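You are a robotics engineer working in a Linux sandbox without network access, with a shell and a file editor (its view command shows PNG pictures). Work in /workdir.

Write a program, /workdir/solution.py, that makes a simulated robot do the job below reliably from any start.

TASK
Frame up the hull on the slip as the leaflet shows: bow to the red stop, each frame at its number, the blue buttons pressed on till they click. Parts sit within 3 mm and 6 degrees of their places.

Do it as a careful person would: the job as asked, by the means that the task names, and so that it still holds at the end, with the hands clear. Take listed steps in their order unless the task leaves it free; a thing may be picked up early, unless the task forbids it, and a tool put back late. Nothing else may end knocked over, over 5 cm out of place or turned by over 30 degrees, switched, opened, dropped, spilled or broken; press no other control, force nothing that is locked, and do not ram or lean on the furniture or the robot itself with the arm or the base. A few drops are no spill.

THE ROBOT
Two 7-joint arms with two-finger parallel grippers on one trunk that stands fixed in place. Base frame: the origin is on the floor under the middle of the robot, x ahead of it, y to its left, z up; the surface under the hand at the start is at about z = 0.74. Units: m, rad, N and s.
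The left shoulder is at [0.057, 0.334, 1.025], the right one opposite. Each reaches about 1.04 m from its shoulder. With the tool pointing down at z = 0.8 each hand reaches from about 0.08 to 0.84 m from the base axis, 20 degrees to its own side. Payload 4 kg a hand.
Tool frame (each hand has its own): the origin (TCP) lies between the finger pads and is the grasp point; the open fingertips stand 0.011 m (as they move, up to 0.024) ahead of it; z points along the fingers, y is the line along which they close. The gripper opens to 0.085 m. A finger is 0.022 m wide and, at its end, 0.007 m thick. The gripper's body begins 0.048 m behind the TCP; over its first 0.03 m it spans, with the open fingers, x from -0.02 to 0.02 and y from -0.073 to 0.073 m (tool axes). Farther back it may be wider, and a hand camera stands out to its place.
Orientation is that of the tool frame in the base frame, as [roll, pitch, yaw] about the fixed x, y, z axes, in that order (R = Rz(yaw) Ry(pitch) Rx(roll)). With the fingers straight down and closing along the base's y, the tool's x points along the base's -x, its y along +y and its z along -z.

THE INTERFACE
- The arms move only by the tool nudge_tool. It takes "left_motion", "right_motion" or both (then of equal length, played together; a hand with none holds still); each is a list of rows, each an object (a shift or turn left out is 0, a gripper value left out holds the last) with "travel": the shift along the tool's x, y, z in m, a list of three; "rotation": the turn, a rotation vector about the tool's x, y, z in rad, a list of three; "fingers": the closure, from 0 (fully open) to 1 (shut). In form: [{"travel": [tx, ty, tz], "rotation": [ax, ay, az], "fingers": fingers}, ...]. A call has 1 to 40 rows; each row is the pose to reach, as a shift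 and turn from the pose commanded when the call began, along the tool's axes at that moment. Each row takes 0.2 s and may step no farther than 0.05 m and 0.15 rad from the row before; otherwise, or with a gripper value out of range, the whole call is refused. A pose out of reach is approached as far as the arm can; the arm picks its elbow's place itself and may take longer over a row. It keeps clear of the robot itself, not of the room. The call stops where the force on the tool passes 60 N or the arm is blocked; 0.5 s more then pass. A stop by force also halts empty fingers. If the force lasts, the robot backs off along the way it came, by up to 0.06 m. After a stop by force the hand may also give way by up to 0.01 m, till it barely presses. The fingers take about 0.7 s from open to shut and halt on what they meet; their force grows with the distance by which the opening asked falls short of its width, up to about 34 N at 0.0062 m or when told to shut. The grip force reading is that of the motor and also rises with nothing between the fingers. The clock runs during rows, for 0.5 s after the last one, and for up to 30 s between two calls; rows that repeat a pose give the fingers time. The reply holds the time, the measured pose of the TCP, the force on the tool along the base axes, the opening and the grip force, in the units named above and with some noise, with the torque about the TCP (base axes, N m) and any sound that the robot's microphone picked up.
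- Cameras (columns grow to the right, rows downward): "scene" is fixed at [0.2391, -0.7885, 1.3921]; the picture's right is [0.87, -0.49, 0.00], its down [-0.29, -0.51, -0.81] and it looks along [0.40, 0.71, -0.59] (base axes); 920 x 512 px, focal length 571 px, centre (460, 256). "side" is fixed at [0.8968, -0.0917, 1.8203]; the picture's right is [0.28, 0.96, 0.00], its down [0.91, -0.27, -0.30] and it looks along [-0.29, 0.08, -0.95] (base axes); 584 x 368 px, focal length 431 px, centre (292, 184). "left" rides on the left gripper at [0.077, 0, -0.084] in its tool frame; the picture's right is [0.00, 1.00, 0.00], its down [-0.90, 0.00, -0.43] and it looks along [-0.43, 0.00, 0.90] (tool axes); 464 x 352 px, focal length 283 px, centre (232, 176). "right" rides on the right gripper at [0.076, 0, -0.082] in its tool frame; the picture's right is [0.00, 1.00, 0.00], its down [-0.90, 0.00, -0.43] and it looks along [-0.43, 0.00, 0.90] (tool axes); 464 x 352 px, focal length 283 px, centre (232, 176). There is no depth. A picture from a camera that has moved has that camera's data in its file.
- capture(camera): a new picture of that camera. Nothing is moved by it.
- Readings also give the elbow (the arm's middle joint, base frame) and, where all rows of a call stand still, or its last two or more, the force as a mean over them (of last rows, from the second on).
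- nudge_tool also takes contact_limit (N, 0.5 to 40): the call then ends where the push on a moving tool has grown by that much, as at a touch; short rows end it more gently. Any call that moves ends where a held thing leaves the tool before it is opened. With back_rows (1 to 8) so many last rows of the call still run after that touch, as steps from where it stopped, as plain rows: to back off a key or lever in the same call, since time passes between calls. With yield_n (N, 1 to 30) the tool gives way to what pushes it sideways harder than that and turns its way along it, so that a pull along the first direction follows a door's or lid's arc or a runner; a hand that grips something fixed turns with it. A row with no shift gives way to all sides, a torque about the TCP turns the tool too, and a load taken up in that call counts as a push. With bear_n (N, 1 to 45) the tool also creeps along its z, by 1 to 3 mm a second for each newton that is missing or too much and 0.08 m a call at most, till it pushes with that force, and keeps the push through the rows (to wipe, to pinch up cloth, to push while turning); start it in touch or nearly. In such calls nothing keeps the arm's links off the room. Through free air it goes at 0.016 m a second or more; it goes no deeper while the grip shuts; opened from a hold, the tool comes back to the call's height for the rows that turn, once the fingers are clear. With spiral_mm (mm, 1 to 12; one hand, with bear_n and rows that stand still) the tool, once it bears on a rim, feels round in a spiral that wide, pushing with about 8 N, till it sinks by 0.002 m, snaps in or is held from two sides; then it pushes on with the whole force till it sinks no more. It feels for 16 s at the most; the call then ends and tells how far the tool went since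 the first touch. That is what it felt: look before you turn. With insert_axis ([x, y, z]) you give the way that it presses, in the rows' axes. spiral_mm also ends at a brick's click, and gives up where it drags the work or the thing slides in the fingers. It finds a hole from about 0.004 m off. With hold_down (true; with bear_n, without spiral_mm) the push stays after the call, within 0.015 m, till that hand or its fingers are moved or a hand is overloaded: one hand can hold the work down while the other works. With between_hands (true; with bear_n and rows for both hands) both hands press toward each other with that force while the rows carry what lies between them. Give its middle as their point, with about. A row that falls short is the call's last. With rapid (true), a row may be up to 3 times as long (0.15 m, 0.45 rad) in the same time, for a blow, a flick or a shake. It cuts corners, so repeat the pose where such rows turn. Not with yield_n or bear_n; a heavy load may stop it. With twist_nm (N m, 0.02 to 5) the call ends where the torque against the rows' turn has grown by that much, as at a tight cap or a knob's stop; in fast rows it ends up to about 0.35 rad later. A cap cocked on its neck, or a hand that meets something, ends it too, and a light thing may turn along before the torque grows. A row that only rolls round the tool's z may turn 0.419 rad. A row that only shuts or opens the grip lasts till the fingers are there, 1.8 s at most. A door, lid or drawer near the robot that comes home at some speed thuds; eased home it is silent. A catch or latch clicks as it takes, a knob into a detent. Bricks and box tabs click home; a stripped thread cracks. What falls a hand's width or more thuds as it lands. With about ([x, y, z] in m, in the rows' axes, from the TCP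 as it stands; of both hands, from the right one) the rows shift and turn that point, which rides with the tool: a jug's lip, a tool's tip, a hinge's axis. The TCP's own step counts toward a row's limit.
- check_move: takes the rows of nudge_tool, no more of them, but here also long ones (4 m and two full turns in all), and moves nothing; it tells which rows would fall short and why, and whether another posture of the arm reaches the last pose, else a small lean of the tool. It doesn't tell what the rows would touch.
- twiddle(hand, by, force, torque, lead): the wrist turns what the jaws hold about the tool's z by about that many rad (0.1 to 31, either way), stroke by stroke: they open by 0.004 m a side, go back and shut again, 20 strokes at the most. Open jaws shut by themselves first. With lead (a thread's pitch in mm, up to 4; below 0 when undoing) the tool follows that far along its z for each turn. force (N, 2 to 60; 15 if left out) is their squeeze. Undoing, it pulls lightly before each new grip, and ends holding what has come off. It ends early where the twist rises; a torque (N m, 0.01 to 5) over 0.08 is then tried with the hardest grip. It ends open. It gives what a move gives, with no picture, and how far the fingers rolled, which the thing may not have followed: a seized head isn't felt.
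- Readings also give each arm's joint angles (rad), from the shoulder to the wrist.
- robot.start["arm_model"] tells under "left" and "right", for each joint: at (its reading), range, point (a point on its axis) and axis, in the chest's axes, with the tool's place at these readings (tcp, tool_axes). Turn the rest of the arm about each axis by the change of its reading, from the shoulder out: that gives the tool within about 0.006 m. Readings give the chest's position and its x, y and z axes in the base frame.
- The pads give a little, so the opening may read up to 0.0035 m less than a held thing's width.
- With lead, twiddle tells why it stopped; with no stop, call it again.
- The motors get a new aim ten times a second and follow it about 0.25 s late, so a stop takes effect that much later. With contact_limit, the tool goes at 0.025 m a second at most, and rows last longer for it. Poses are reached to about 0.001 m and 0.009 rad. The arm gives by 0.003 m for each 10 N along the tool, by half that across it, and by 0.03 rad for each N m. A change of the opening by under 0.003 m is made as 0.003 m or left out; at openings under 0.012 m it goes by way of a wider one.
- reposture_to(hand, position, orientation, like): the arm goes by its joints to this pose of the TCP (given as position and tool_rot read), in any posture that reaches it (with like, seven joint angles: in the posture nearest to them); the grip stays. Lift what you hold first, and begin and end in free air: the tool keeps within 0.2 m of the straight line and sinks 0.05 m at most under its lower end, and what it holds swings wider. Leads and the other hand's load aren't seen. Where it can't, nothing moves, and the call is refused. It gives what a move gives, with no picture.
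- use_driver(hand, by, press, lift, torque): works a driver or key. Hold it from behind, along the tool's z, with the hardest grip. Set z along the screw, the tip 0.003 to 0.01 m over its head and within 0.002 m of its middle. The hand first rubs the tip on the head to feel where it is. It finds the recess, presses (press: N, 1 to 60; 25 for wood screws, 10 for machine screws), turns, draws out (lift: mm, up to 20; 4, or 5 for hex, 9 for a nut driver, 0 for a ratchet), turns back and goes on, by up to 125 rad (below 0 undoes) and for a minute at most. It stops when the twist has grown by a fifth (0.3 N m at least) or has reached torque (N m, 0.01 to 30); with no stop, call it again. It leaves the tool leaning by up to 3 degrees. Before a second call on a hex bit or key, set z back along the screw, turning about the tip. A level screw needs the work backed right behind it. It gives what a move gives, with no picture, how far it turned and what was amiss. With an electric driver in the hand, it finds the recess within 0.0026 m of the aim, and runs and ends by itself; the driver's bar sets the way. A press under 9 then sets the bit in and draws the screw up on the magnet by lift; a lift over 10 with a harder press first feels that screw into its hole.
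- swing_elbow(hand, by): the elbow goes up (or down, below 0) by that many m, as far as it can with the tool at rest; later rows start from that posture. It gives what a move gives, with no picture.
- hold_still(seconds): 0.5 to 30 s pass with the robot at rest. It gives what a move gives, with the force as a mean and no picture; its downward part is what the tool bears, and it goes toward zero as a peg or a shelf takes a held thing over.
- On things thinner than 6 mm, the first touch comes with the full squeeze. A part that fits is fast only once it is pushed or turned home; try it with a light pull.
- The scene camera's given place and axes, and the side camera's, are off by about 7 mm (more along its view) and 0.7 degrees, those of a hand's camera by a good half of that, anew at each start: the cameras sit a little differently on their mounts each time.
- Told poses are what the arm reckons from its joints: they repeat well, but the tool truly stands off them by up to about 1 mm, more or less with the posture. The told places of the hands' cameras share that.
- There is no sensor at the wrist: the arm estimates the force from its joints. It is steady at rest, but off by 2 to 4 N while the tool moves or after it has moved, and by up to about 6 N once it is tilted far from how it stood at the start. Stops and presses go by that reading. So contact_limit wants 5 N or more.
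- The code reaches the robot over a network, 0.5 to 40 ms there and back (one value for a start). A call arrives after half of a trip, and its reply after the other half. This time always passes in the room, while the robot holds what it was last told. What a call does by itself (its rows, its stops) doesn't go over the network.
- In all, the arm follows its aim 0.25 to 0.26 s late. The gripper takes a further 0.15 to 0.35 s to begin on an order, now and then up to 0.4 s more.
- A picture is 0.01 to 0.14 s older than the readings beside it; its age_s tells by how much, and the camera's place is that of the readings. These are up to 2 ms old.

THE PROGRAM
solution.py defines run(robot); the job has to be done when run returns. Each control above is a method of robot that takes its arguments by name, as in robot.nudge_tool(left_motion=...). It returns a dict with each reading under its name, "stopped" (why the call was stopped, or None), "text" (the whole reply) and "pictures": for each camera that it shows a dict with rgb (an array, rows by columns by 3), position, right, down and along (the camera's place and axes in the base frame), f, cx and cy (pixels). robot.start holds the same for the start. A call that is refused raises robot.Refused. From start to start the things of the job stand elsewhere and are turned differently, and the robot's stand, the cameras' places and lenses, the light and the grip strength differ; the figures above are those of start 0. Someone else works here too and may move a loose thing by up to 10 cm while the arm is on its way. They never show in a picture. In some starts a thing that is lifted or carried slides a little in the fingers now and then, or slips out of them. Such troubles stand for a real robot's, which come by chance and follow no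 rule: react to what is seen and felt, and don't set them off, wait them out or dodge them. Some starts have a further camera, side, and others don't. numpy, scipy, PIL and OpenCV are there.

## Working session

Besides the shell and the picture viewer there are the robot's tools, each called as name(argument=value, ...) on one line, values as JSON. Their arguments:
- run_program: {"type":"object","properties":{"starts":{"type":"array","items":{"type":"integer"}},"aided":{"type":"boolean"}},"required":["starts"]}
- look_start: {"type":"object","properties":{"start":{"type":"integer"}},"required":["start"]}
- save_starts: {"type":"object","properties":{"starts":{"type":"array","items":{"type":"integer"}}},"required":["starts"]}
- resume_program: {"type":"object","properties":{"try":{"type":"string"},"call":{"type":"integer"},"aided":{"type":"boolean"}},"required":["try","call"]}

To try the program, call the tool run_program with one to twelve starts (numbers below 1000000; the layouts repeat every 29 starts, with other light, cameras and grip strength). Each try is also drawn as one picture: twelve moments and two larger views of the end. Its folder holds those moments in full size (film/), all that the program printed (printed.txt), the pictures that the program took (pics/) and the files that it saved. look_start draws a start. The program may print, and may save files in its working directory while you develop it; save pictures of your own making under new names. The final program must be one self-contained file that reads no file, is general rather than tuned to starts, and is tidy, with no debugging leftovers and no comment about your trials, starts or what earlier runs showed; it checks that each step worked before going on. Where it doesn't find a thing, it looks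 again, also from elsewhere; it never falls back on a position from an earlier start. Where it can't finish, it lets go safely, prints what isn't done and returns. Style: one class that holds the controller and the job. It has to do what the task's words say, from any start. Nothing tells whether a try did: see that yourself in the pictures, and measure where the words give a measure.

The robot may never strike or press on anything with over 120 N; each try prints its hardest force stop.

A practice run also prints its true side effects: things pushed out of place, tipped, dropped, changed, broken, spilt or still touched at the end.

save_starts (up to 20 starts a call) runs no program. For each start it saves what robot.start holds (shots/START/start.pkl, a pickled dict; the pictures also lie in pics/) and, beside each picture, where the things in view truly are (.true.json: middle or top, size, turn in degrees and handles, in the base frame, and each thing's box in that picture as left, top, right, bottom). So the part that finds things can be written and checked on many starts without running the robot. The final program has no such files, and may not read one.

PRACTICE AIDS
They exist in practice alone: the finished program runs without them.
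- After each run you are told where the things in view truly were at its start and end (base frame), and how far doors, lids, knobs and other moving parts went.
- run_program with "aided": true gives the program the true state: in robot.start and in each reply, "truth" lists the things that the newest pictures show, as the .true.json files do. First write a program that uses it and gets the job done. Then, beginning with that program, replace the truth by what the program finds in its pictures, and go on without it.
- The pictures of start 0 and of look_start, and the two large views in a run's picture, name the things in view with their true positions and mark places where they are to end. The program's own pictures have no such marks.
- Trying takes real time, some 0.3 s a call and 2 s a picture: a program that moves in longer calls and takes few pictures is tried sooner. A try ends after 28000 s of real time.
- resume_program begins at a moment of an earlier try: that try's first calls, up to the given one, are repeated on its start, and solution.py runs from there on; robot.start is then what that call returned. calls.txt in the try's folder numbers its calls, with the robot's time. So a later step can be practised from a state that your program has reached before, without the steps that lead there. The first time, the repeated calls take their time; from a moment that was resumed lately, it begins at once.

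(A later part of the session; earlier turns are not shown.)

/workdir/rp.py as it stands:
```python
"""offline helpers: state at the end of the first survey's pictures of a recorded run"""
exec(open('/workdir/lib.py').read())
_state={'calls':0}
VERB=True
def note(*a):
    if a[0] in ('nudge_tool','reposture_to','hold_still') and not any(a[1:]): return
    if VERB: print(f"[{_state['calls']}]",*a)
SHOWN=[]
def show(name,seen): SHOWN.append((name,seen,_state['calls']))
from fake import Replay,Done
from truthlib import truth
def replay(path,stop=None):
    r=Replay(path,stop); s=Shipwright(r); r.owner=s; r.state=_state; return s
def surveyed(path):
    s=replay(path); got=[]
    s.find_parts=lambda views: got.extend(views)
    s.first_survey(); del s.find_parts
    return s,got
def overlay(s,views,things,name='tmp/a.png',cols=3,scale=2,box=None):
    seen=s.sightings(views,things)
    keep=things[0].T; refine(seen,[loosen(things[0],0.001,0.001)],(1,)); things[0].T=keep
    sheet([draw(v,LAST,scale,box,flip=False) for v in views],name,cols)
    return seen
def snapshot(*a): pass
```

```bash
cd /workdir; sed -n 260,660p src/g_robot.py
```

```text
    def fit(self, views, thing, shift, yaw, reach, lift=1.0, tilt=0.7):
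        """Fits the pose of a thing at rest to the views, and tells how well they bear it out.
        It may be off by that shift and lift (mm), yaw and tilt (degrees), and by that reach in pixels."""
        seen = self.sightings(views, self.hull() if thing is self.slip else [thing])
        up = np.abs(self.where(thing)[2, :3])
        loosen(thing, shift + up * (lift - shift), tilt + up * (yaw - tilt))
        search(seen, [thing], reach)
        weakest = refine(seen, [thing])
        self.seen = seen  # DEV
        thing.weakest, thing.share = weakest, support(seen)  # DEV
        lone = len(views) > 3 and sum(support([one]) > 0.25 for one in seen) < 2
        return support(seen) - max(0, 0.2 - weakest) - 0.15 * lone

    # ------------------------------------------------------------ finding things

    def overview(self, round_):
        """Pictures of the whole mat; each round looks from other places."""
        spots = [[(0.10, 0.10, 0), (0.0, 0.13, -90), (-0.02, 0.52, 90)], [(-0.14, 0.03, -70), (0.05, 0.35, 0)],
                 [(0.10, 0.2, 60), (0.14, 0.42, 45)], [(-0.14, 0.25, 90), (-0.08, 0.3, -60)]][round_]
        views = []
        for hand in HANDS:
            side, camera = side_of(hand), pose(-self.mounts[hand].T[0, 3] * X)
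            tools = [upright_tool(self.mat.T[:3, 3] + (x, side * y, 0.27), side * azimuth) @ camera for x, y, azimuth in spots]
            views += self.look_from(hand, [self.within_reach(hand, tool) for tool in tools])
        return views

    def region(self, margin):
        """The near right and the far left corner of the mat with a margin."""
        return self.mat.T[:2, 3] + np.outer((-1, 1), MAT_HALF * MM + margin)

    def find_slip(self, views):
        """Finds the slip, with what stands on it. Each view offers places, and all views judge the likeliest."""
        def judge(T, judges):
            fits = []
            for view in judges:
                self.slip.T = T
                share = self.fit([view], self.slip, 5, 1.5, 10, 3, 0.3)
                seen = self.sightings([view], self.hull())
                fits.append((share, sum(len(visible_edges(one)) for one in seen), self.slip.T))
            share = sum(share * count for share, count, _ in fits) / max(sum(count for _, count, _ in fits), 400)
            return share, max(fits, key=lambda one: one[0] * one[1])[2]

        before, level, offers = self.slip.T, self.level + BOARD * MM, []
        stops = np.vstack([blobs(view, view.stuff[..., RED], level + STOP[2], 0.024) for view in views])
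        for view in views:
            claim(view, [])
            for T, turn in itertools.product(propose([view], [unexplained(view)], SLIP, pose(level * Z), *self.region(0.05), 2), (0, np.pi)):
                T = T @ pose(turn=turn * Z)
                off = apply(inverse(T), stops) - STOP
                off = off[(np.abs(off) < (0.15, 0.015, 0.01)).all(1)]
                offers.append(judge(T @ pose(np.median(off, axis=0) * X) if len(off) else T, [view]))
        found = [judge(T, views) for _, T in sorted(offers, key=lambda one: -one[0])[:4]]
        note("slip", np.round([f[0] for f in offers], 2), np.round([f[0] for f in found], 2))  # DEV
        share, self.slip.T = max([(SEEN, before), *found], key=lambda one: one[0])
        return share > SEEN

    def calibrate(self, views):
        """Finds how each camera sits on its hand, from the finger pads and from the slip seen from three sides."""
        def pads(view):
            return sighting(view, view.gripper, view.chain[:1], keep=view.gripper.plain)

        close = []
        for hand in HANDS:
            for azimuth, gap in ((0, OPEN), (-65, 0.03), (65, 0.02)):
                tool = upright_tool(self.slip.T[:3, 3] + (-0.01, side_of(hand) * 0.06, CLEARANCE + 0.005), azimuth)
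                close += self.look_from(hand, [self.within_reach(hand, tool)], gap)
            own = [pads(view) for view in views + close if view.hand == hand]
            search(own, [loosen(self.mounts[hand], 5, 0.5)], 24)
            refine(own, [self.mounts[hand]])
        if self.fit(close, self.slip, 4, 1, 14, 3, 0.1) < SURE and not self.find_slip(close):
            raise RuntimeError("the slip was lost from sight")
        self.slip.T = pose(self.slip.T[:3, 3], heading(self.slip.T[:, 0]) * Z)
        self.mat.T[2, 3] = self.slip.T[2, 3] - BOARD * MM
        views = views + close
        seen = self.sightings(views, [self.slip]) + [pads(view) for view in views]
        unknowns = [loosen(self.slip, 3, (0.002, 0.002, 1)), *self.mounts.values(), *(loosen(view.tool, 0.4, 0.12) for view in views)]
        refine(seen, unknowns, (3, 2, 1.5, 1, 0.7, 0.6))
        show("calibration", seen)  # DEV
        note("calibration", f"{support(seen):.2f}", self.slip.T[:3, 3], *(offset(m.expected, m.T) * 1e3 for m in self.mounts.values()))  # DEV
        self.mat.T[2, 3] = self.slip.T[2, 3] - BOARD * MM
        share = self.fit(views, self.mat, 5, 0.5, 10, 0.005, 0.001)
        note("mat", f"{share:.2f}", self.mat.T[:3, 3], turn_of(self.mat.T) / DEG)  # DEV
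        for view in views:
            view.hidden = hand_mask(view, view.covers[:1])
        return views

    def rests(self, part, stray):
        """How a part may rest: its turn, the level under it, and how unsure its height and tilt are."""
        if "deck" in part.kind:
            return [(0 * X, self.level + height, 5, 6) for height in (0.008, 0, 0.02)[:3 if stray else 1]]
        levels = [self.level, self.level - MAT_THICKNESS * MM][:2 if stray else 1]
        flat = [90 * DEG * X, -90 * DEG * X][:2 if part is self.keel else 1] if stray else []
        return [(0 * X, level, 1, 0.7) for level in levels] + [(turn, level, 3, 2) for turn in flat for level in levels]

    def find_kind(self, views, group, stray):
        """Finds as many as it can of these parts of one kind; frames are told apart by their outlines."""
        for view in views:
            claim(view, self.sightings([view], self.things()))
        edges, found = [unexplained(view) for view in views], []
        region = self.region(0.12 if stray or "deck" in group[0].kind else -0.002)
        count = 12 if group[0].kind == "stringer" else 3 + len(group) // (1 + stray)
        for part in {id(part.shape): part for part in group}.values():
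            for turn, level, lift, tilt in self.rests(part, stray):
                for T in propose(views, edges, part.shape, resting(part.shape, turn, level), *region, count):
                    trial = Record(shape=part.shape, T=T, holder=None)
                    found.append((self.fit(views, trial, 4, 2.5, 10, lift, tilt) - self.doubt(trial), trial))
                    note("    ?", part.name, f"{trial.share:.2f} {trial.weakest:.2f}", self.middle(trial), np.round(turn_of(trial.T) / DEG, 1)) if trial.share > 0.3 and TRACE else 0  # DEV
        for share, trial in sorted(found, key=lambda one: -one[0]):
            waiting = [part for part in group if part.T is None and part.shape is trial.shape]
            if (share > SEEN if stray else share > SURE and not self.doubt(trial)) and waiting and not self.is_taken(trial):
                waiting[0].T = trial.T
                note("  found", waiting[0].name, f"{share:.2f}", self.middle(trial), np.round(turn_of(trial.T) / DEG, 1))  # DEV

    def find_buttons(self, views, group, heights=(4,)):
        """Finds the blue spots that several views agree on. How a button lies is seen later, from close by."""
        found = []
        for height in heights:
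            spots = np.vstack([blue_spots(view, self.level + height * MM) for view in views])
            spots = spots[self.on_mat(spots, 0.15)]
            for near in np.linalg.norm(spots[:, None] - spots, axis=2) < 0.011:
                trial = Record(shape=BUTTON, T=pose(spots[near].mean(0) - BUTTON.middle), holder=None)
                in_slip = reaches_into(SLIP, apply(inverse(self.slip.T), self.middle(trial)[None]), 0.015 * (height < BOARD))
                scatter = np.linalg.norm(spots[near].std(0)) / 0.005
                found.append((near.sum() * (1 - 0.8 * in_slip) - scatter - 30 * self.doubt(trial), trial))
        for votes, trial in sorted(found, key=lambda one: -one[0]):
            waiting = [part for part in group if part.T is None]
            if waiting and not self.is_taken(trial) and (votes > 0.8 or len(heights) == 1):
                waiting[0].T = trial.T
                note("  found", waiting[0].name, f"{votes:.1f}", self.middle(trial))  # DEV

    def find_tumbled(self, views, part, spot):
        """Finds a plate near that spot, however it lies."""
        for view in views:
            claim(view, self.sightings([view], self.things()))
        low, high = spot + (-0.13, -0.13, -0.03), spot + (0.13, 0.13, 0.11)
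        found = []
        for T in tumbled(views, part.shape, low, high, 24):
            trial, slack = Record(shape=part.shape, T=T, holder=None), 3 * MM / part.shape.radius / DEG
            self.fit(views, trial, 3, slack, 12, 3, 5)
            found.append((self.fit(views, trial, 1, 1, 5, 1, 2) - self.doubt(trial), trial))
        note("tumbled", np.round([one[0] for one in found], 2))  # DEV
        for share, trial in sorted(found, key=lambda one: -one[0]):
            if share > SEEN and part.T is None and not self.is_taken(trial):
                part.T = trial.T
                self.fit(views, part, 0.01, 0.01, 3, 0.01, 0.01); show("seek " + part.name, self.seen)  # DEV
                note("  found", part.name, f"{share:.2f}", self.middle(trial), np.round(trial.T[2, :3], 2))  # DEV

    def doubt(self, thing):
        """What speaks against a find: it is sunk in the mat or hangs beside it, or the same was sought there in vain."""
        middle, height = self.middle(thing), lowest([(thing.shape, thing.T)]) - self.level
        if self.on_mat(apply(thing.T, thing.shape.corners), 0).all():
            unlikely = height < -3.5 * MM
        else:
            unlikely = height > -5.5 * MM and not self.on_mat(middle[None], 0)[0]
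        in_vain = sum(shape is thing.shape and np.linalg.norm(place - middle) < 0.03 for shape, place in self.doubtful)
        return 0.06 * (in_vain + unlikely)

    def is_taken(self, trial):
        """Whether a known part is there."""
        for part in self.parts:
            if part.T is not None:
                pieces = np.array_split(apply(inverse(self.where(part)) @ trial.T, trial.shape.wire), 12)
                shared = np.mean([reaches_into(part.shape, piece, 0.5 * MM) for piece in pieces])
                if shared > 0.3 or np.linalg.norm(self.middle(part) - self.middle(trial)) < 0.013:
                    return True
        return False

    def find_parts(self, views):
        self.bare |= green_map(views, self.level)
        for stray in (False, True):
            for kind in ("keel", "aft deck", "fore deck", "frame", "stringer"):
                group = [part for part in self.parts if part.kind == kind and part.T is None]
                if group:
                    self.find_kind(views, group, stray)
        self.find_buttons(views, self.parts[-2:])

    def first_survey(self):
        views = [make_view(picture) for picture in self.robot.start["pictures"].values()]
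        for view in views:
            view.chain = [inverse(view.told)]
        self.find_mat(views)
        for round_ in range(4):
            views = self.overview(round_)
            self.find_mat(views)
            if self.find_slip(views):
                self.find_parts(self.calibrate(views))
                return
        raise RuntimeError("the slip was not found")

    def find_mat(self, views):
        middle = middle_of_mat(views, self.level)
        if middle is not None:
            self.mat.T = pose(middle)

    def survey(self, wanted):
        """Looks over the table afresh, from ever more places till the wanted part is found."""
        views = []
        for round_ in range(4):
            views += self.overview(round_)
            for view in views:
                claim(view, [])
            if self.fit(views, self.slip, 2, 0.5, 5, 0.05, 0.002) < SEEN:
                self.find_slip(views[-4:])
            for part in self.parts:
                if part.holder is None:
                    self.forget(part)
            self.find_parts(views)
            if self.choose(wanted):
                return
        raise RuntimeError("it was not found")

    def seek(self, part):
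        """Looks from all sides for a part that has fallen, or has been moved, near where it was last."""
        spot, views = np.r_[part.near[:2], self.level + 0.02], []
        cameras = [vantage(spot, azimuth, 32, 0.32) for azimuth in (120, 60, 0, -60, -120, 180)]
        for hand in sorted(HANDS, key=lambda hand: -side_of(hand) * spot[1]):
            if len(views) < 4:
                tools = [self.within_reach(hand, camera @ inverse(self.mounts[hand].T)) for camera in cameras]
                views += self.look_from(hand, tools[::side_of(hand)])
        snapshot(self, part, views, spot)  # DEV
        if views and part.kind == "button":
            self.find_buttons(views, [part], range(-4, 120, 8))
        elif views:
            self.bare |= green_map(views, self.level)
            self.find_tumbled(views, part, spot)

    def choose(self, part):
        """Whether the part's place is known; if not, that of a later part of the same shape will do."""
        for twin in self.parts:
            if part.T is None and twin.shape is part.shape and twin.T is not None and twin.holder is None:
                part.T, twin.T, twin.near = twin.T, None, part.near
        return part.T is not None

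    def confirm(self, part, share):
        if share < 0.8 * SEEN:
            self.doubtful.append((part.shape, self.middle(part)))
            self.lose(part, "it is not where it was")

    def examine(self, button):
        """Looks at a button from close by: whether it stands or lies, and which end has the hole."""
        middle = self.middle(button)
        hand = "left" if middle[1] > 0 else "right"
        tools = [vantage(middle, azimuth, 45, 0.22) @ inverse(self.mounts[hand].T) for azimuth in (0, 70, -70, 125, -125, 35, -35)]
        views = list(itertools.islice(self.look_from(hand, tools), 3))
        spots = np.vstack([middle, *(blue_spots(view, middle[2]) for view in views)])[1:]
        spots = spots[np.linalg.norm(spots - middle, axis=1) < 0.018]
        middle, found = np.median(spots, axis=0) if len(spots) else middle, []
        for turn in [np.eye(4), *(pose(turn=yaw * DEG * Z) @ pose(turn=90 * DEG * X) for yaw in range(0, 180, 45))]:
            button.T, button.holder = pose(middle) @ turn @ pose(-BUTTON.middle), None
            self.fit(views, button, 4, 15, 14, 5, 0.2)
            found.append((self.fit(views, button, 1.5, 5, 6, 1.5, 0.2), button.T))
        share, button.T = max(found, key=lambda one: one[0])
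        self.fit(views, button, 0.01, 0.01, 3, 0.01, 0.01); show("examine", self.seen)  # DEV
        note("examine", np.round([f[0] for f in found], 2), self.middle(button), button.T[:3, 2])  # DEV
        self.confirm(button, share)
        ends = [(*darkness_of_end(view, button.T, height), height) for view in views for height in (0, BUTTON_HEIGHT * MM)]
        _, darkness, height = max(ends)
        note("ends", np.round([end for end in ends if end[0] > 0.2], 2).tolist())  # DEV
        if (darkness > 0.3) != (height == 0):
            button.T = button.T @ turned(np.pi * X, BUTTON.middle)

    def identify(self, part, views):
        """Makes sure by its outline that this is the frame that it was taken for."""
        place, part.T, part.holder = self.where(part), None, None
        rivals = [frame for frame in self.parts if frame.kind == "frame" and frame.holder is None]
        shares = [self.fit(views, Record(shape=frame.shape, T=place, holder=None), 2, 0.5, 5, 0.3, 0.1) for frame in rivals]
        best = rivals[np.argmax(np.add(shares, [0.03 * (frame is part) for frame in rivals]))]
        note("identify", *(f"{frame.name[-1]}:{share:.2f}" for frame, share in zip(rivals, shares)))  # DEV
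        part.T, best.T = best.T, place
        if best is not part:
            raise RuntimeError(f"that was {best.name}")

    # ------------------------------------------------------------ planning

    def holds(self, part, at, grasps=None, hands=HANDS, slant=0.4):
        """The ways in which an arm can hold the part at that pose and rise from there, with how awkward each is.
        The line along which the fingers close may rise by that slant."""
        found = []
        for twin, grasp in itertools.product(part.shape.twins, part.grasps if grasps is None else grasps):
            tool = at @ twin @ grasp.T
            if tool[2, 2] > -0.45 or abs(tool[2, 1]) > slant:
                continue
            above = self.aloft(tool, hand_bodies(tool, 0) + [(part.shape, at)])
            for hand in hands:
                low = posture(self.arms[hand], tool)
                high = None if low is None else posture(self.arms[hand], above)
                if high is not None:
                    cost = max(strain(low), strain(high)) + 2 * np.arccos(min(-tool[2, 2], 1)) + 3 * abs(tool[2, 1])
                    found.append(Record(hand=hand, grasp=grasp, twin=twin, at=at, tool=tool, joints=low, cost=cost, room={}))
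        return found

    def has_room(self, part, hold, gap):
        """Whether the hand, opened so far, can come down to the part."""
        if gap not in hold.room:
            points = np.vstack([apply(T, shape.wire) for shape, T in hand_bodies(hold.tool, gap)])
            floor = self.level - MAT_THICKNESS * MM * ~self.on_mat(points, 2 * MM)
            hands = (hand_bodies(backed_off(hold.tool, up), gap) for up in (0, 0.02, 0.05))
            hold.room[gap] = (points[:, 2] > floor - 0.8 * MM).all() and not any(clash(hand, self.obstacles(part), 1.5 * MM) for hand in hands)
        return hold.room[gap]

    def clutter(self, points):
        """How many of the points are as low as the parts' stands, and not over bare mat."""
        points = points[(points[:, 2] < self.level + 0.014) & self.on_mat(points, -5 * MM)]
        return np.count_nonzero(at_grid(self.bare, points) == 0)

    def takes(self, part, at, rescues):
        """The holds that have room to take the part there. Clutter under the fingers and a failed try are risks."""
        found = self.holds(part, at, rescues + part.grasps, slant=0.75)
        found = [take for take in found if self.has_room(part, take, take.grasp.opening)]
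        for take in found:
            again = sum(np.abs(take.tool - tool).max() < 0.02 for tool in part.tried)
            beside = sum(np.linalg.norm((take.tool - tool)[:3, 3]) < 0.012 for tool in part.tried)
            clutter = self.clutter(apply(take.tool, gripper_shape(take.grasp.opening).wire)) / 15
            take.risk = min(clutter, 3) + 2 * again + 0.6 * beside
            take.cost += take.grasp.cost + take.risk
        return found

    def pairs(self, part, takes, puts):
        """The pairs of holds by which one hand can take the part and put it, the easiest first."""
        def cost(pair):
            return pair[0].cost + 1.2 * pair[1].cost + 0.15 * np.abs(pair[0].joints - pair[1].joints).max()

        for take, put in sorted(matching(takes, puts), key=cost):
            if self.has_room(part, take, take.grasp.opening) and self.has_room(part, put, put.grasp.width + RELEASE):
                yield take, put

    def plan_handover(self, part, takes, puts):
        """How one hand can take a plate and offer it to the other one in a grasp that seats it: the take,
        the offering hand's pose, the part's twin that the other hand holds, and that hand's put."""
        puts = [put for put in puts if self.has_room(part, put, put.grasp.width + RELEASE)]
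        ways, refused = [], set()
        for take, put, twin in itertools.product(takes, puts, part.shape.twins):
            cosine = take.grasp.T[:3, 2] @ (twin @ put.grasp.T)[:3, 2]
            if take.hand != put.hand and -0.7 < cosine < 0.4:
                ways.append((take.cost + put.cost + put.grasp.cost + abs(cosine), take, put, twin))
        for _, take, put, twin in sorted(ways, key=lambda way: way[0]):
            giver, taker, key = take.grasp.T, twin @ put.grasp.T, (id(take.grasp), id(put.grasp), id(twin), take.hand)
            if key in refused:
                continue
            refused.add(key)
            line = [taker @ pose(-distance * Z) for distance in (0, 0.03, 0.09)]
            if any(clash(hand_bodies(tool, put.grasp.opening), hand_bodies(giver, take.grasp.opening), 4 * MM) for tool in line):
                continue
            up, left = -unit(giver[:3, 2] + taker[:3, 2]), side_of(take.hand) * unit(taker[:3, 2] - giver[:3, 2])
            meeting, offers = pose_from_axes((giver + taker)[:3, 3] / 2, np.cross(left, up), left, up), []
            for x, yaw in itertools.product((0.45, 0.58), range(-60, 61, 30)):
                at = pose([x, 0, self.level + 0.22], yaw * DEG * Z) @ inverse(meeting)
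                joints = [posture(self.arms[take.hand], at @ giver), *(posture(self.arms[put.hand], at @ tool) for tool in line)]
                if all(one is not None for one in joints):
                    offers.append((sum(map(strain, joints)) + abs(yaw) / 60, at @ giver))
            if offers:
                return take, min(offers, key=lambda one: one[0])[1], twin, put
        return None

    def plan_drag(self, part):
        """The shortest slide of a lying plate to where it can be taken: the hand, its pose on the plate, the shift."""
        at, plate = self.where(part), part.shape.solids[0]
        if part.kind == "button" or abs((at @ plate.axes)[2, 2]) < 0.8:
            return None
        grasps = [twin @ grasp.T for twin in part.shape.twins for grasp in part.rescues + part.grasps]
        openings = [grasp.opening for grasp in part.rescues + part.grasps] * len(part.shape.twins)
        ways, wire = list(np.c_[circle(0, 0, 1, 24), np.zeros(24)]), apply(at, part.shape.wire)
        flat = resting(part.shape, turn_of(levelled(at @ plate.axes) @ inverse(plate.axes)), self.level)
        flat = pose(self.middle(part) * (1, 1, 0)) @ flat
        hands = [hand_bodies(flat @ T, gap) for T, gap in zip(grasps, openings) if (flat @ T)[2, 2] < -0.99]
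        start = self.clutter(wire)
        for distance in np.arange(0.01, 0.16, 0.01):
            ways = [way for way in ways if self.clutter(wire + distance * way) <= start + 0.05 * len(wire)
                    and not clash([(part.shape, pose(distance * way + 2 * MM * Z) @ at)], self.obstacles(part), 0)]
            for way, hand in itertools.product(ways, hands):
                moved = [(shape, pose(distance * way) @ T) for shape, T in hand]
                if self.clutter(apply(moved[0][1], moved[0][0].wire)) < 4 and not clash(moved, self.obstacles(part), 6 * MM):
                    stroke = self.plan_stroke(part, 1.5 * distance * way)
                    if stroke:
                        return stroke
        return None

    def plan_stroke(self, part, shift):
        """A hand, and the pose in which its shut fingers bear on the rear of a lying plate and can go on by that shift."""
        plate, way = part.shape.solids[0], unit(shift)
        face = self.where(part) @ plate.axes
        top = face @ pose((plate.high if face[2, 2] > 0 else plate.low) * Z)
        top[:2, 3] = self.middle(part)[:2]
        for back_by, yaw, hand in itertools.product((0.03, 0.015, 0), (90, -90, 0, 180), HANDS):
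            spot = top[:3, 3] - back_by * way
            spot[2] -= (spot - top[:3, 3]) @ top[:3, 2] / top[2, 2]
            around = apply(inverse(face), spot + np.c_[circle(0, 0, 6 * MM, 8), np.zeros(8)])[:, :2]
            tool = upright_tool(spot + fingertip(0) * Z, heading(way) / DEG + yaw)
            tools = [raised(tool, 0.05), *between(tool, pose(shift) @ tool, 0.01)]
            if inside(plate.outline, around).all() and not any(clash(hand_bodies(one, 0), self.obstacles(part), 3 * MM) for one in tools):
                if all(posture(self.arms[hand], one) is not None for one in (raised(tool, CLEARANCE), tool, tools[-1])):
                    return hand, tool, shift
        return None

    def free_places(self, part, turn):
        """Poses in which the part, turned so, rests on bare mat with room around it; near ones first."""
        clear = cv2.erode(self.bare, np.ones((11, 11), np.uint8))
        spots = GRID[::10, ::10][clear[::10, ::10] > 0]
        spots = spots[self.on_mat(spots, -0.04)]
        near = (self.middle(part) + self.mat.T[:3, 3]) / 2
```

```bash
cd /workdir; sed -n 660,1070p src/g_robot.py
```

```text
        near = (self.middle(part) + self.mat.T[:3, 3]) / 2
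        for spot in sorted(spots, key=lambda spot: np.linalg.norm(spot - near)):
            for yaw in range(0, 360, 30):
                at = pose(spot, yaw * DEG * Z) @ resting(part.shape, turn, self.level)
                if at_grid(clear, apply(at, part.shape.wire)).all() and not clash([(part.shape, at)], self.obstacles(part), 0.03):
                    yield at

    def plan_set_down(self, part, takes, puts):
        """How to take the part and set it down so that it can be seated from there, or else be turned on."""
        takes, found, spare = [take for take in takes if any(take.grasp is grasp for grasp in part.grasps)], [], None
        for turn in (0 * X, 90 * DEG * X) if part.kind == "button" else (0 * X,):
            for at in itertools.islice(self.free_places(part, turn), 120 if takes else 0):
                first = next(self.pairs(part, takes, self.holds(part, at, distinct(take.grasp for take in takes))), None)
                second = first and next(self.pairs(part, self.holds(part, at), puts), None)
                spare = first or spare
                if second:
                    found.append((sum(hold.cost for hold in (*first, *second)), first))
                if len(found) == 6:
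                    break
            if found:
                return min(found, key=lambda one: one[0])[1]
        return spare

    def watching_poses(self, hand, part):
        """Tool poses from which the free hand's camera sees the held part well, the best first."""
        at, worker = self.where(part), hand_bodies(self.tool(other(hand)), self.gap(other(hand)))
        target, points = self.middle(part) - part.depth / 3 * Z, apply(at, part.shape.points[::5])
        rated = []
        for azimuth, slant, distance in itertools.product(range(0, 360, 20), (55, 42), (0.27, 0.34)):
            camera = vantage(target, azimuth, slant, distance)
            facing = abs(at[:3, 1] @ camera[:3, 2]) if part.kind in ("keel", "frame", "stringer") else 0.7
            tool = camera @ inverse(self.mounts[hand].T)
            joints = posture(self.arms[hand], tool)
            if joints is not None and facing > 0.3:
                hidden = np.any([blocked(shape, T, points, camera[:3, 3]) for shape, T in worker + self.obstacles()[:-1]], axis=0)
                own_side = side_of(hand) * np.sin(azimuth * DEG)
                rated.append((3 * hidden.mean() - min(facing, 0.7) + 3 * distance + 0.3 * (strain(joints) - own_side), tool))
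        return [tool for _, tool in sorted(rated, key=lambda one: one[0])]

    def watch(self, hand, part):
        """Brings the free hand to where it sees the held part and stays clear of the other hand's way up and down."""
        worker = self.tool(other(hand))
        ways = [body for height in (-0.08, -0.04, 0, 0.04) for body in self.carried(other(hand), raised(worker, height))]
        for tool in self.watching_poses(hand, part):
            if not clash(hand_bodies(tool, OPEN), ways, 0.03) and self.can_travel(hand, tool):
                self.travel(hand, tool)
                self.fingers(hand, OPEN)
                return True
        note("NO WATCH")  # DEV
        return False

    # ------------------------------------------------------------ taking, handing over and setting down

    def find_again(self, part, views):
        """Fits a part that is about to be taken to close views of it."""
        before = self.where(part)  # DEV
        unsure = (3, 3) if "deck" in part.kind else (1.5, 0.2 if part.kind == "button" else 0.7)
        share = self.fit(views, part, 4, 10 if part.kind == "button" else 2, 12, *unsure)
        show("close " + part.name, self.seen)  # DEV
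        note("close look", part.name, f"{share:.2f} ({part.share:.2f} {part.weakest:.2f})", np.round(offset(before, self.where(part)) * 1e3, 1))  # DEV
        self.confirm(part, share)

    def grip(self, hand, part, grasp):
        """Shuts the fingers on the part, which the pads then centre and square."""
        self.fingers(hand, 0)
        note("pinched", self.gap(hand), self.reading[hand + "_contact_force"], np.round(offset(self.where(part) @ grasp.T, self.tool(hand)) * 1e3, 1))  # DEV
        if not 0.9 * grasp.width - 2.6 * MM < self.gap(hand) < 1.15 * grasp.width + 1 * MM:
            self.fingers(hand, grasp.opening)
            return False
        self.give(part, hand)
        centred = inverse(grasp.T)
        shift, turn = (part.T - centred)[:3, 3], turn_of(part.T @ grasp.T)
        part.T, part.grasp = pose(shift * (1, 0, 1)) @ turned(turn * Y, centred[:3, 3]) @ centred, grasp
        return True

    def take(self, part, take):
        hand, grasp = take.hand, take.grasp
        note("=====", part.name, hand, f"cost {take.cost:.1f}", self.reading["clock"])  # DEV
        part.T = part.T @ take.twin
        part.tried.append(take.tool)
        above = self.aloft(take.tool, hand_bodies(take.tool, 0))
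        views = list(self.look_from(hand, [above @ pose(0.09 * Y), above @ pose(-0.09 * Y), above]))
        if np.linalg.norm((self.tool(hand) - above)[:3, 3]) > 0.01:
            raise RuntimeError(f"the {hand} arm cannot get over it")
        self.find_again(part, views)
        if part.kind == "frame":
            self.identify(part, views)
        self.fingers(hand, grasp.opening)
        top = apply(self.where(part), part.shape.corners)[:, 2].max()
        clear = top + 8 * MM - lowest(hand_bodies(self.where(part) @ grasp.T, grasp.opening))
        if self.move(hand, backed_off(self.where(part) @ grasp.T, clear), guard=8):
            self.lose(part, "something is in the way over it")
        self.find_again(part, [*views[-2:], self.look(hand)])
        tool = self.where(part) @ grasp.T
        self.settle(hand, backed_off(tool, clear))
        if self.move(hand, tool, guard=7, step=4 * MM) and self.tool(hand)[2, 3] > tool[2, 3] + 2.5 * MM:
            self.move(hand, backed_off(self.tool(hand), clear), step=0.015)
            raise RuntimeError("the fingers met something beside it")
        part.taken_from = self.where(part)
        if not self.grip(hand, part, grasp):
            self.confirm(part, 0)
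        self.move(hand, raised(self.tool(hand), 0.02), step=5 * MM)

    def hand_over(self, part, offer, twin, put):
        giver, taker, grasp = part.holder, put.hand, put.grasp
        self.travel(giver, offer)
        view = self.look(giver)
        self.find_in_hand(part, [view], [], [], 6)
        part.T = part.T @ twin
        self.fingers(taker, grasp.opening)
        self.travel(taker, self.where(part) @ grasp.T @ pose(-0.09 * Z))
        try:
            self.move(taker, self.where(part) @ grasp.T @ pose(-0.035 * Z), guard=8)
            self.find_in_hand(part, [self.look(giver), self.look(taker)], [], [], 1)
            self.settle(taker, self.where(part) @ grasp.T @ pose(-0.035 * Z))
            own = part.grasp
            if self.move(taker, self.where(part) @ grasp.T, guard=6, step=4 * MM) or not self.grip(taker, part, grasp):
                raise RuntimeError("the other hand did not get it")
            self.fingers(giver, own.opening)
        finally:
            for hand in HANDS:
                if part.holder != hand:
                    self.move(hand, self.tool(hand) @ pose(-0.09 * Z), step=0.015)
        self.park(giver)

    def drag(self, part, hand, tool, shift):
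        """Slides a lying plate along under the shut fingers. It lags behind them, so it has to be sought afterwards."""
        note("drag", part.name, hand, shift, self.middle(part))  # DEV
        self.park(other(hand))
        self.travel(hand, self.aloft(tool, hand_bodies(tool, 0)))
        self.fingers(hand, 0)
        if not self.move(hand, raised(tool, 0.012), guard=8):
            self.move(hand, raised(tool, -0.012), guard=5, step=2 * MM)
            self.follow(hand, between(self.tool(hand), pose(shift) @ self.tool(hand), 6.5 * MM), bear_n=4)
        self.forget(part)
        part.near = part.near + 0.6 * shift
        self.rise(hand)

    def lay_down(self, part):
        """Lets a held plate go, as flat as the grasp allows, on the widest piece of bare mat."""
        hand, normal = part.holder, (part.T @ part.shape.solids[0].axes)[:3, 2]
        free = self.bare * self.on_mat(GRID.reshape(-1, 3) + self.level * Z, 0).reshape(self.bare.shape)
        for shape, T in self.obstacles():
            cells = np.rint((apply(T, shape.corners) - GRID[0, 0])[:, 1::-1] / GRID_STEP).astype(np.int32)
            cv2.fillConvexPoly(free, cv2.convexHull(np.ascontiguousarray(cells)), 0)
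        room = cv2.distanceTransform(free, cv2.DIST_L2, 3)
        leans = sorted((pose(turn=roll * DEG * X) for roll in range(-40, 41, 10)), key=lambda lean: -abs(lean[2, :3] @ normal))
        ways = []
        for spot, azimuth in itertools.product(GRID[::5, ::5].reshape(-1, 3)[np.argsort(-room[::5, ::5].ravel())[:30]], range(0, 360, 30)):
            tool = upright_tool(0 * X, azimuth) @ leans[0]
            tool = pose(spot - apply(tool @ part.T, part.shape.middle) * (1, 1, 0)) @ tool
            tool = raised(tool, self.level + MM - lowest(self.carried(hand, tool)))
            ways.append((-at_grid(room, apply(tool @ part.T, part.shape.wire)).clip(0, 8).mean(), tool))
        for _, tool in sorted(ways, key=lambda way: way[0]):
            bodies = self.carried(hand, tool)
            if not clash(bodies, self.obstacles(), 0.01):
                if all(posture(self.arms[hand], one) is not None for one in (tool, self.aloft(tool, bodies))):
                    self.set_down(part, tool @ part.T)
                    return self.forget(part)
        raise RuntimeError("there is no room to lay it down")

    def set_down(self, part, at):
        hand, tool = part.holder, at @ inverse(part.T)
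        self.park(other(hand))
        self.travel(hand, self.aloft(tool, self.carried(hand, tool)))
        self.move(hand, raised(tool, 0.012), guard=6)
        self.move(hand, raised(tool, -1.5 * MM), guard=5, step=2 * MM)
        self.give(part, None)
        self.fingers(hand, part.grasp.opening)
        self.move(hand, backed_off(self.tool(hand), 0.03), step=0.01)
        self.rise(hand)

    def put_away(self, part):
        """Sets a held part down on bare mat, upright if the grasp allows, or else on its side."""
        grasp = Record(**{**vars(part.grasp), "T": inverse(part.T)})
        for turn in (0 * X, 90 * DEG * X, np.pi * X) if part.kind == "button" else (0 * X,):
            for at in itertools.islice(self.free_places(part, turn), 120):
                for put in sorted(self.holds(part, at, [grasp], [part.holder]), key=lambda put: put.cost):
                    if self.has_room(part, put, grasp.opening):
                        return self.set_down(part, at @ put.twin)
        return self.set_down(part, part.taken_from) if part.kind == "button" else self.lay_down(part)

    # ------------------------------------------------------------ seating

    def measure_hull(self, views, hull):
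        """Fits the slip, and the hull's lean in it, to these sightings. Returns the unknowns of that fit."""
        for lost in (False, True):
            unknowns = [loosen(self.slip, (1.5, 1.5, 0.7), (0.002, 0.002, 0.3)), *(loosen(view.tool, 0.8, 0.2) for view in views[1:])]
            if self.keel.seated:
                unknowns.append(loosen(self.keel, (0.05, 0.01, 0.005), (1.5, 0.002, 0.005)))
            search(hull, unknowns, 8)
            refine(hull, unknowns)
            if support(hull) > 0.8 * SEEN:
                return unknowns
            if lost or self.fit(views, self.slip, 10, 3, 25, 0.5, 0.01) < SEEN and not self.find_slip(views):
                raise RuntimeError("the slip is not where it was")

    def find_in_hand(self, part, views, hull, unknowns, roll=0.5):
        """Fits a part that may have slid between the pads, or turned out of their plane by that roll (degrees),
        together with the sightings of the hull and their unknowns. Tells how well the best view bears it out."""
        seen, believed = self.sightings(views, [part]), part.T
        closing, fits = np.abs(part.T[1, :3]) * (part.holder in HANDS), []
        for scale, reach in ((1, 14), (3, 30)):
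            part.T = believed
            search(seen, [loosen(part, scale * (3 - 2.8 * closing), scale * (roll + 3 * closing))], reach)
            refine(hull + seen, [part, *unknowns])
            share = max(support([one]) for one in seen)
            fits.append((share - 0.04 * (scale - 1), share, part.T))
            if share > SEEN:
                break
        _, share, part.T = max(fits, key=lambda one: one[0])
        show("observe " + part.name, hull + seen)  # DEV
        note("in hand", part.name, *(f"{support([one]):.2f}" for one in seen), np.round(offset(believed, part.T) * 1e3, 1), len(fits))  # DEV
        return share

    def observe(self, part, hand, watching):
        """Measures the hull and the part, in the hand or just let go, with the hand's camera and the watching one."""
        views = [self.look(hand)] + ([self.look(other(hand))] if watching else [])
        before = self.slip.T  # DEV
        hull = self.sightings(views, [thing for thing in self.hull() if thing is not part])
        share = self.find_in_hand(part, views, hull, self.measure_hull(views, hull))
        note("observe", f"hull {support(hull):.2f} slip", np.round(offset(before, self.slip.T)[[0, 1, 2, 5]] * 1e3, 1), "keel", np.round(offset(self.keel.seat, self.keel.T)[[0, 1, 3]] * 1e3, 1) if part is not self.keel else "")  # DEV
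        return share

    def misfit(self, part):
        """How far the part's middle is from its seat, and by what angle it is turned from it."""
        at, seat = self.where(part), self.goal(part)
        shift = np.linalg.norm(apply(at, part.shape.middle) - apply(seat, part.shape.middle))
        if part.kind == "button":
            return shift, np.arccos(np.clip(at[:3, 2] @ seat[:3, 2], -1, 1))
        turns = [offset(seat @ twin, at)[3:] for twin in part.shape.twins]
        return shift, min(np.linalg.norm(turn * (0.4 if part.kind == "stringer" else 1, 1, 1)) for turn in turns)

    def lean(self):
        return abs(offset(self.keel.seat, self.keel.T)[3])

    def stand_up(self, hand):
        """Rights the hull, which can lean in its groove, by the part that the hand still holds."""
        lean, leaning = self.lean(), self.where(self.keel)
        self.keel.T = pose(self.keel.T[:3, 3], heading(self.keel.T[:, 0]) * Z)
        if lean > 0.7 * DEG:
            self.move(hand, self.where(self.keel) @ inverse(leaning) @ self.tool(hand), guard=10, step=1 * MM)

    def press(self, hand, clicks):
        """Presses ever harder, by the spring of the arm, till there is a click."""
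        for depth in (5, 9, 13, 17):
            if self.clicks == clicks:
                levels = [*range(1, depth + 1), depth, depth, depth / 2, 0]
                self.follow(hand, [raised(self.tool(hand), -level * MM) for level in levels])
                note("pressed", depth, self.clicks)  # DEV
        return self.clicks > clicks

    def insert(self, part, twin, watching):
        """Lowers the held part into its seat by sight and by feel. Where it meets something, it lifts and looks again."""
        hand, clicks = part.holder, self.clicks
        for shift in ((0, 0), (0, 0), (0.9, 0), (-0.9, 0), (0, 0.9), (0, -0.9)):
            self.observe(part, hand, watching)
            tool = pose(self.slip.T[:3, :2] @ shift * MM) @ self.goal(part) @ twin @ inverse(part.T)
            self.settle(hand, raised(tool, part.depth + HOVER))
            self.settle(hand, raised(tool, part.depth + 4 * MM))
            note("aimed", np.round((self.tool(hand) - tool)[:3, 3] * 1e3, 1), np.round(offset(tool, self.tool(hand))[3:] * 1e3, 1))  # DEV
            self.move(hand, raised(tool, -1.5 * MM), guard=8, step=2 * MM)
            short = self.tool(hand)[2, 3] - tool[2, 3]
            note("lowered", np.round((self.tool(hand) - tool)[:3, 3] * 1e3, 1), self.reading[hand + "_contact_force"])  # DEV
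            if short < 4.5 * MM and self.press(hand, clicks) if part.kind == "button" else short < 2 * MM:
                return
            self.observe(part, hand, watching)  # DEV
            self.move(hand, raised(self.tool(hand), part.depth + HOVER - short), step=5 * MM)
        raise RuntimeError("it does not go in")

    def seat(self, part):
        """Carries the held part to its place, seats it, lets go and looks whether it sits."""
        hand, grasp = part.holder, Record(**{**vars(part.grasp), "T": inverse(part.T)})
        puts = sorted(self.holds(part, self.goal(part), [grasp], [hand]), key=lambda put: put.cost + 0.15 * np.abs(put.joints - self.joints(hand)).max())
        put = next((put for put in puts if self.has_room(part, put, grasp.width + RELEASE / 2)), None)
        if put is None:
            return self.put_away(part)
        self.travel(hand, self.aloft(put.tool, self.carried(hand, put.tool)))
        if self.move(hand, raised(put.tool, part.depth + HOVER), guard=8):
            raise RuntimeError("something is in the way over the hull")
        watching = self.watch(other(hand), part)
        self.insert(part, put.twin, watching)
        if part.kind == "button":
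            self.observe(part, hand, watching)
        self.give(part, "slip" if part is self.keel else "keel")
        self.stand_up(hand)
        self.fingers(hand, grasp.width + RELEASE)
        self.move(hand, raised(self.tool(hand), 0.06), step=0.015)
        self.fingers(hand, 0.06)
        share = self.observe(part, hand, watching)
        shift, turn = self.misfit(part)
        note("seated", part.name, f"{share:.2f} {shift / MM:.1f} mm {turn / DEG:.1f} deg")  # DEV
        part.seated = part.kind == "button" or share > SEEN and shift < 2.6 * MM and turn < 5 * DEG
        if part.seated:
            play = offset(part.seat, part.T @ inverse(put.twin))
            part.T = part.seat @ pose(np.clip(play[:3], -0.6 * MM, 0.6 * MM) * (1, 1, 0), play[5] * Z * (part.kind == "frame"))
        self.park(other(hand))

    # ------------------------------------------------------------ the job

    def locate(self, part):
        if part.T is None and part.near is not None:
            self.seek(part)
        if not self.choose(part):
            self.survey(part)
        if part.kind == "button":
            self.examine(part)

    def fetch(self, part):
        """Takes the part in a grasp that can seat it; if there is none, moves it to where there is one."""
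        self.locate(part)
        takes, puts = self.takes(part, self.where(part), []), self.holds(part, self.goal(part))
        direct = next(self.pairs(part, takes, puts), None)
        if direct:
            return self.take(part, direct[0])
        takes = self.takes(part, self.where(part), part.rescues)
        note("takes", len(takes), np.round(sorted(take.risk for take in takes)[:5], 1))  # DEV
        stroke = None if any(take.risk < RISKY for take in takes) else self.plan_drag(part)
        if stroke:
            return self.drag(part, *stroke)
        if not takes:
            self.lose(part, "no hand can get at it")
        takes = [take for take in takes if take.risk < RISKY + min(one.risk for one in takes)]
        handover = None if part.kind == "button" else self.plan_handover(part, takes, puts)
        if handover:
            self.take(part, handover[0])
            return self.hand_over(part, *handover[1:])
        detour = self.plan_set_down(part, takes, puts)
        if detour:
            self.take(part, detour[0])
            return self.set_down(part, detour[1].at @ detour[1].twin)
        self.take(part, min(takes, key=lambda take: take.cost))

    def clear_hands(self):
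        for step in (self.rise, self.park):
            for hand in sorted(HANDS, key=lambda hand: len(self.held(hand))):
                self.attempt(step, hand)

    def attempt(self, step, *arguments):
        """Runs a step and tells whether it got to its end."""
        try:
            step(*arguments)
        except (RuntimeError, self.robot.Refused, np.linalg.LinAlgError) as trouble:
            print(" ".join([step.__name__, *(getattr(one, "name", one) for one in arguments)]) + f": {trouble}")
            return False
        return True

    def fit_in(self, part):
        if part.holder not in HANDS:
            self.fetch(part)
        if part.holder in HANDS:
            self.seat(part)

    def straighten(self, part):
        """Takes hold of a seated part to right the hull by it."""
        holds = sorted(self.holds(part, self.where(part)), key=lambda hold: hold.cost)
        hold = next((hold for hold in holds if self.has_room(part, hold, hold.grasp.opening)), None)
        if hold is None:
            raise RuntimeError("no hand can get at it")
        self.park(other(hold.hand))
        self.travel(hold.hand, self.aloft(hold.tool, hand_bodies(hold.tool, 0)))
        self.fingers(hold.hand, hold.grasp.opening)
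        self.settle(hold.hand, raised(hold.tool, 0.025))
        if not self.move(hold.hand, hold.tool, guard=7, step=4 * MM):
            self.fingers(hold.hand, 0)
            self.stand_up(hold.hand)
            self.fingers(hold.hand, hold.grasp.opening)
        self.rise(hold.hand)

    def inspect(self):
        """Looks the finished hull over from several sides and rights it if it leans."""
        for _ in range(3):
            views = []
            for hand in HANDS:
                spot = self.middle(self.keel) + 0.05 * side_of(hand) * Y
                cameras = [vantage(spot, side_of(hand) * azimuth, 52, 0.3) for azimuth in (60, 0, 120, 90, 30)]
                views += itertools.islice(self.look_from(hand, [camera @ inverse(self.mounts[hand].T) for camera in cameras]), 2)
            seen = self.sightings(views, self.hull())
            self.measure_hull(views, seen)
            note("inspect", f"lean {self.lean() / DEG:.1f}", *(f"{thing.name}:{support([one for one in seen if one.chain[-1] is thing]):.2f}" for thing in self.hull()))  # DEV
            show("inspect", seen)  # DEV
            if self.lean() < 1.2 * DEG:
                return
            self.straighten(next(part for part in self.parts if part.kind == "aft deck"))
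        raise RuntimeError("the hull still leans")

    def persist(self, step, *arguments, until=lambda: True):
        """Repeats a step till it has worked, with the hands cleared after each trouble."""
        for _ in range(TRIES):
            if not self.attempt(step, *arguments):
                self.clear_hands()
            elif until():
                return True
        return False

    def build(self):
        done = (self.persist(self.first_survey)
                and all(self.persist(self.fit_in, part, until=lambda: part.seated) for part in self.parts)
                and self.attempt(self.inspect))
        for part in self.held("left") + self.held("right"):
            self.attempt(self.put_away, part)
        self.clear_hands()
        missing = [part.name for part in self.parts if not part.seated] or ["the last check"]
        print("The hull is framed up." if done else "Not done: " + ", ".join(missing))


def run(robot):
    Shipwright(robot).build()
```

```bash
cd /workdir; cat dev_tail.py snap.py; ls runs; cat lg.sh
```

```text
# ---- development only
import pickle as _pickle, time as _time, traceback as _tb
np.set_printoptions(suppress=True, linewidth=220, precision=3)
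_state = {'calls': 0}
def note(*a):
    if a[0] in ('nudge_tool', 'reposture_to', 'hold_still') and not any(a[1:]): return
    print(f"[{_state['calls']}]", *a)
def show(name, seen):
    if not name.startswith(('observe', 'seek', 'close', 'examine', 'inspect')): return
    ims = []
    for view in distinct(x.view for x in seen):
        own = [x for x in seen if x.view is view]; last = own[-1]
        c = project(view, apply(chain_pose(last.chain), last.shape.corners)); mid = (c.min(0) + c.max(0)) / 2
        half = float(np.clip(np.ptp(c, axis=0).max() * 0.65, 35, 240)); k = 240 / half
        im = cv2.warpAffine((255 * (view.rgb[..., ::-1] / 255) ** 0.75).astype('u1'), np.array([[k, 0, 240 - k * mid[0]], [0, k, 200 - k * mid[1]]]), (480, 400), flags=cv2.INTER_CUBIC)
        for e in LAST:
            if e.seen.view is view:
                for q, a in zip((edge_geometry(e.seen, e.index, [])[0] - mid) * k + (240, 200), e.agree):
                    cv2.circle(im, (int(q[0] * 16), int(q[1] * 16)), 18, (0, 255, 255) if a > 0.35 else (255, 0, 255) if a > 0.12 else (0, 0, 255), -1, cv2.LINE_AA, 4)
        cv2.putText(im, f"{_state['calls']} {name} {support([last]):.2f}", (4, 16), 0, 0.5, (255, 255, 255), 1)
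        ims.append(im)
    cv2.imwrite(f"fit_{_state['calls']:04d}_{name.split()[0]}.jpg", np.hstack(ims))
class Recorder:
    def __init__(self, robot):
        self._r = robot; self.start = robot.start; self.Refused = robot.Refused; self.log = [('start', {}, robot.start)]
    def __getattr__(self, name):
        f = getattr(self._r, name)
        def call(**kw):
            _state['calls'] += 1
            try: r = f(**kw)
            except self._r.Refused as e:
                self.log.append((name, kw, {'refused': str(e)})); raise
            k = dict(r)
            if k.get('pictures'): k['pictures'] = {c: {**p, 'rgb': cv2.imencode('.png', np.asarray(p['rgb']))[1]} for c, p in k['pictures'].items()}
            self.log.append((name, kw, k)); return r
        return call
DROPS = 0
class Clumsy(Shipwright):
    def __init__(self, robot):
        super().__init__(robot); self.random = np.random.default_rng(int(np.asarray(robot.start['pictures']['left']['rgb']).sum())); self.dropped = set()
    def seat(self, part):
        if part.name in self.dropped or self.random.random() > DROPS * (1 if part.kind == 'frame' else 1.5):
            self.dropped.add(part.name); return super().seat(part)
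        self.dropped.add(part.name); hand, u, f = part.holder, self.random.random(), self.random.random()
        tool = self.tool(hand); up = self.aloft(tool, self.carried(hand, tool))
        if u < 0.3: way = between(tool, raised(tool, f * (up - tool)[2, 3] + 0.05), 0.025); way += [way[-1]] * 2
        elif u < 0.8:
            self.rise(hand); shift = (apply(self.goal(part), part.shape.middle) - self.middle(part)) * (1, 1, 0)
            way = between(self.tool(hand), pose(shift * f + 0.03 * unit(shift)) @ self.tool(hand), 0.025); way = [self.tool(hand)] * 2 + way
        else:
            grasp = Record(**{**vars(part.grasp), "T": inverse(part.T)}); puts = sorted(self.holds(part, self.goal(part), [grasp], [hand]), key=lambda put: put.cost)
            if not puts: return super().seat(part)
            self.travel(hand, self.aloft(puts[0].tool, self.carried(hand, puts[0].tool)))
            self.move(hand, pose((*self.random.normal(size=2) * 0.002, 0)) @ raised(puts[0].tool, part.depth + HOVER + 0.04 * f), guard=8); way = [self.tool(hand)] * 3
        steps = [offset(self.tool(hand), w) for w in way]
        rows = [{"travel": list(s[:3]), "rotation": list(s[3:])} for s in steps]; rows[max(len(rows) - 4, 0)]['fingers'] = float(1 - min(self.gap(hand) + 0.015, OPEN) / OPEN)
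        self.reading = self.robot.nudge_tool(**{hand + '_motion': rows}); note('DROP', part.name, f'{u:.2f} {f:.2f}', self.middle(part), self.reading.get('heard'))
        self.lose(part, 'dropped on purpose')
    def persist(self, step, *arguments, until=lambda: True):
        ok = super().persist(step, *arguments, until=until)
        if not ok and arguments:
            note('GAVE UP', arguments[0].name)
            for part in self.held("left") + self.held("right"): self.attempt(self.put_away, part)
        return ok or bool(arguments) and arguments[0] is not self.keel
def run(robot):
    global TRIES
    if DROPS: TRIES = 7
    r = Recorder(robot); t = _time.process_time(); s = (Clumsy if DROPS else Shipwright)(r)
    try: s.build()
    except Exception: print(_tb.format_exc())
    finally: _pickle.dump(r.log, open('rec.pkl', 'wb'))
    print('cpu', round(_time.process_time() - t), 'calls', _state['calls'], 'left', [p.name for p in s.parts if not p.seated]); print('\n' * 0 + ' ' * 2450 + 'END')
def snapshot(s, part, views, spot):
    state = dict(parts=[(p.T, p.holder, p.seated, p.near, p.tried) for p in s.parts], slip=s.slip.T, mat=s.mat.T, bare=s.bare, mounts={h: m.T for h, m in s.mounts.items()},
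                 part=s.parts.index(part), spot=spot, call=_state['calls'], views=len(views))
    _pickle.dump(state, open(f"snap_{_state['calls']:04d}.pkl", 'wb'))
exec(open('/workdir/rp.py').read())
class R:
    class Refused(Exception): pass
def views_at(s,log,idx):
    out=[]
    for j in idx:
        r=dict(log[j][2]); r['pictures']={c:{**p,'rgb':cv2.imdecode(p['rgb'],1)} for c,p in r['pictures'].items()}
        s.reading=[l[2] for l in log[:j] if 'left_position' in l[2]][-1]
        s.robot.capture=lambda camera,r=r: r
        out.append(s.look(log[j][1]['camera']))
    return out
def load(run,call):
    log=pickle.load(open(f'runs/{run}/rec.pkl','rb')); st=pickle.load(open(f'runs/{run}/snap_{call:04d}.pkl','rb'))
    r=R(); r.start=log[0][2]; s=Shipwright(r)
    for p,(T,h,se,near,tried) in zip(s.parts,st['parts']): p.T,p.holder,p.seated,p.near,p.tried=T,h,se,near,tried
    s.slip.T,s.mat.T,s.bare=st['slip'],st['mat'],st['bare']
    for h,T in st['mounts'].items(): s.mounts[h].T=T; s.mounts[h].expected=T
    idx=[j for j in range(call+1) if log[j][0]=='capture'][-st['views']:]
    return s,s.parts[st['part']],views_at(s,log,idx),st['spot'],log
003_start9
004_start8
005_start8
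006_start8
007_start0
008_start1
008_start12
008_start15
008_start17
008_start18
008_start23
008_start26
008_start3
008_start5
008_start6
008_start7
008_start9
009_start8
010_start8
011_start8
012_start18
012_start27
012_start3
012_start5
012_start7
012_start9
013_start22
013_start5
014_start114
014_start151
014_start38
014_start76
015_start38
016_start38
017_start105
017_start145
017_start180
017_start67
018_start180
019_start192
019_start203
#!/bin/bash
# lg.sh run : the unusual lines of a run's log
awk '/=====/{go=1} go||/Traceback|Error/' runs/$1/printed.txt | grep -vE "aimed|lowered|pinched|close look|observe|in hand|identify|tumbled|seated (keel|frame) . 0.[4-9]|^ *(END)?$|\] (slip|mat|ends|pressed) |changed by as much" | awk '/found/ && !/\[ ?-?[01]\.[0-9 ]+ +-?[01]\.[0-9 ]+ +-?[01]\.[0-9 ]+\]$/ {next} {print}' | cut -c1-${2:-150}
```

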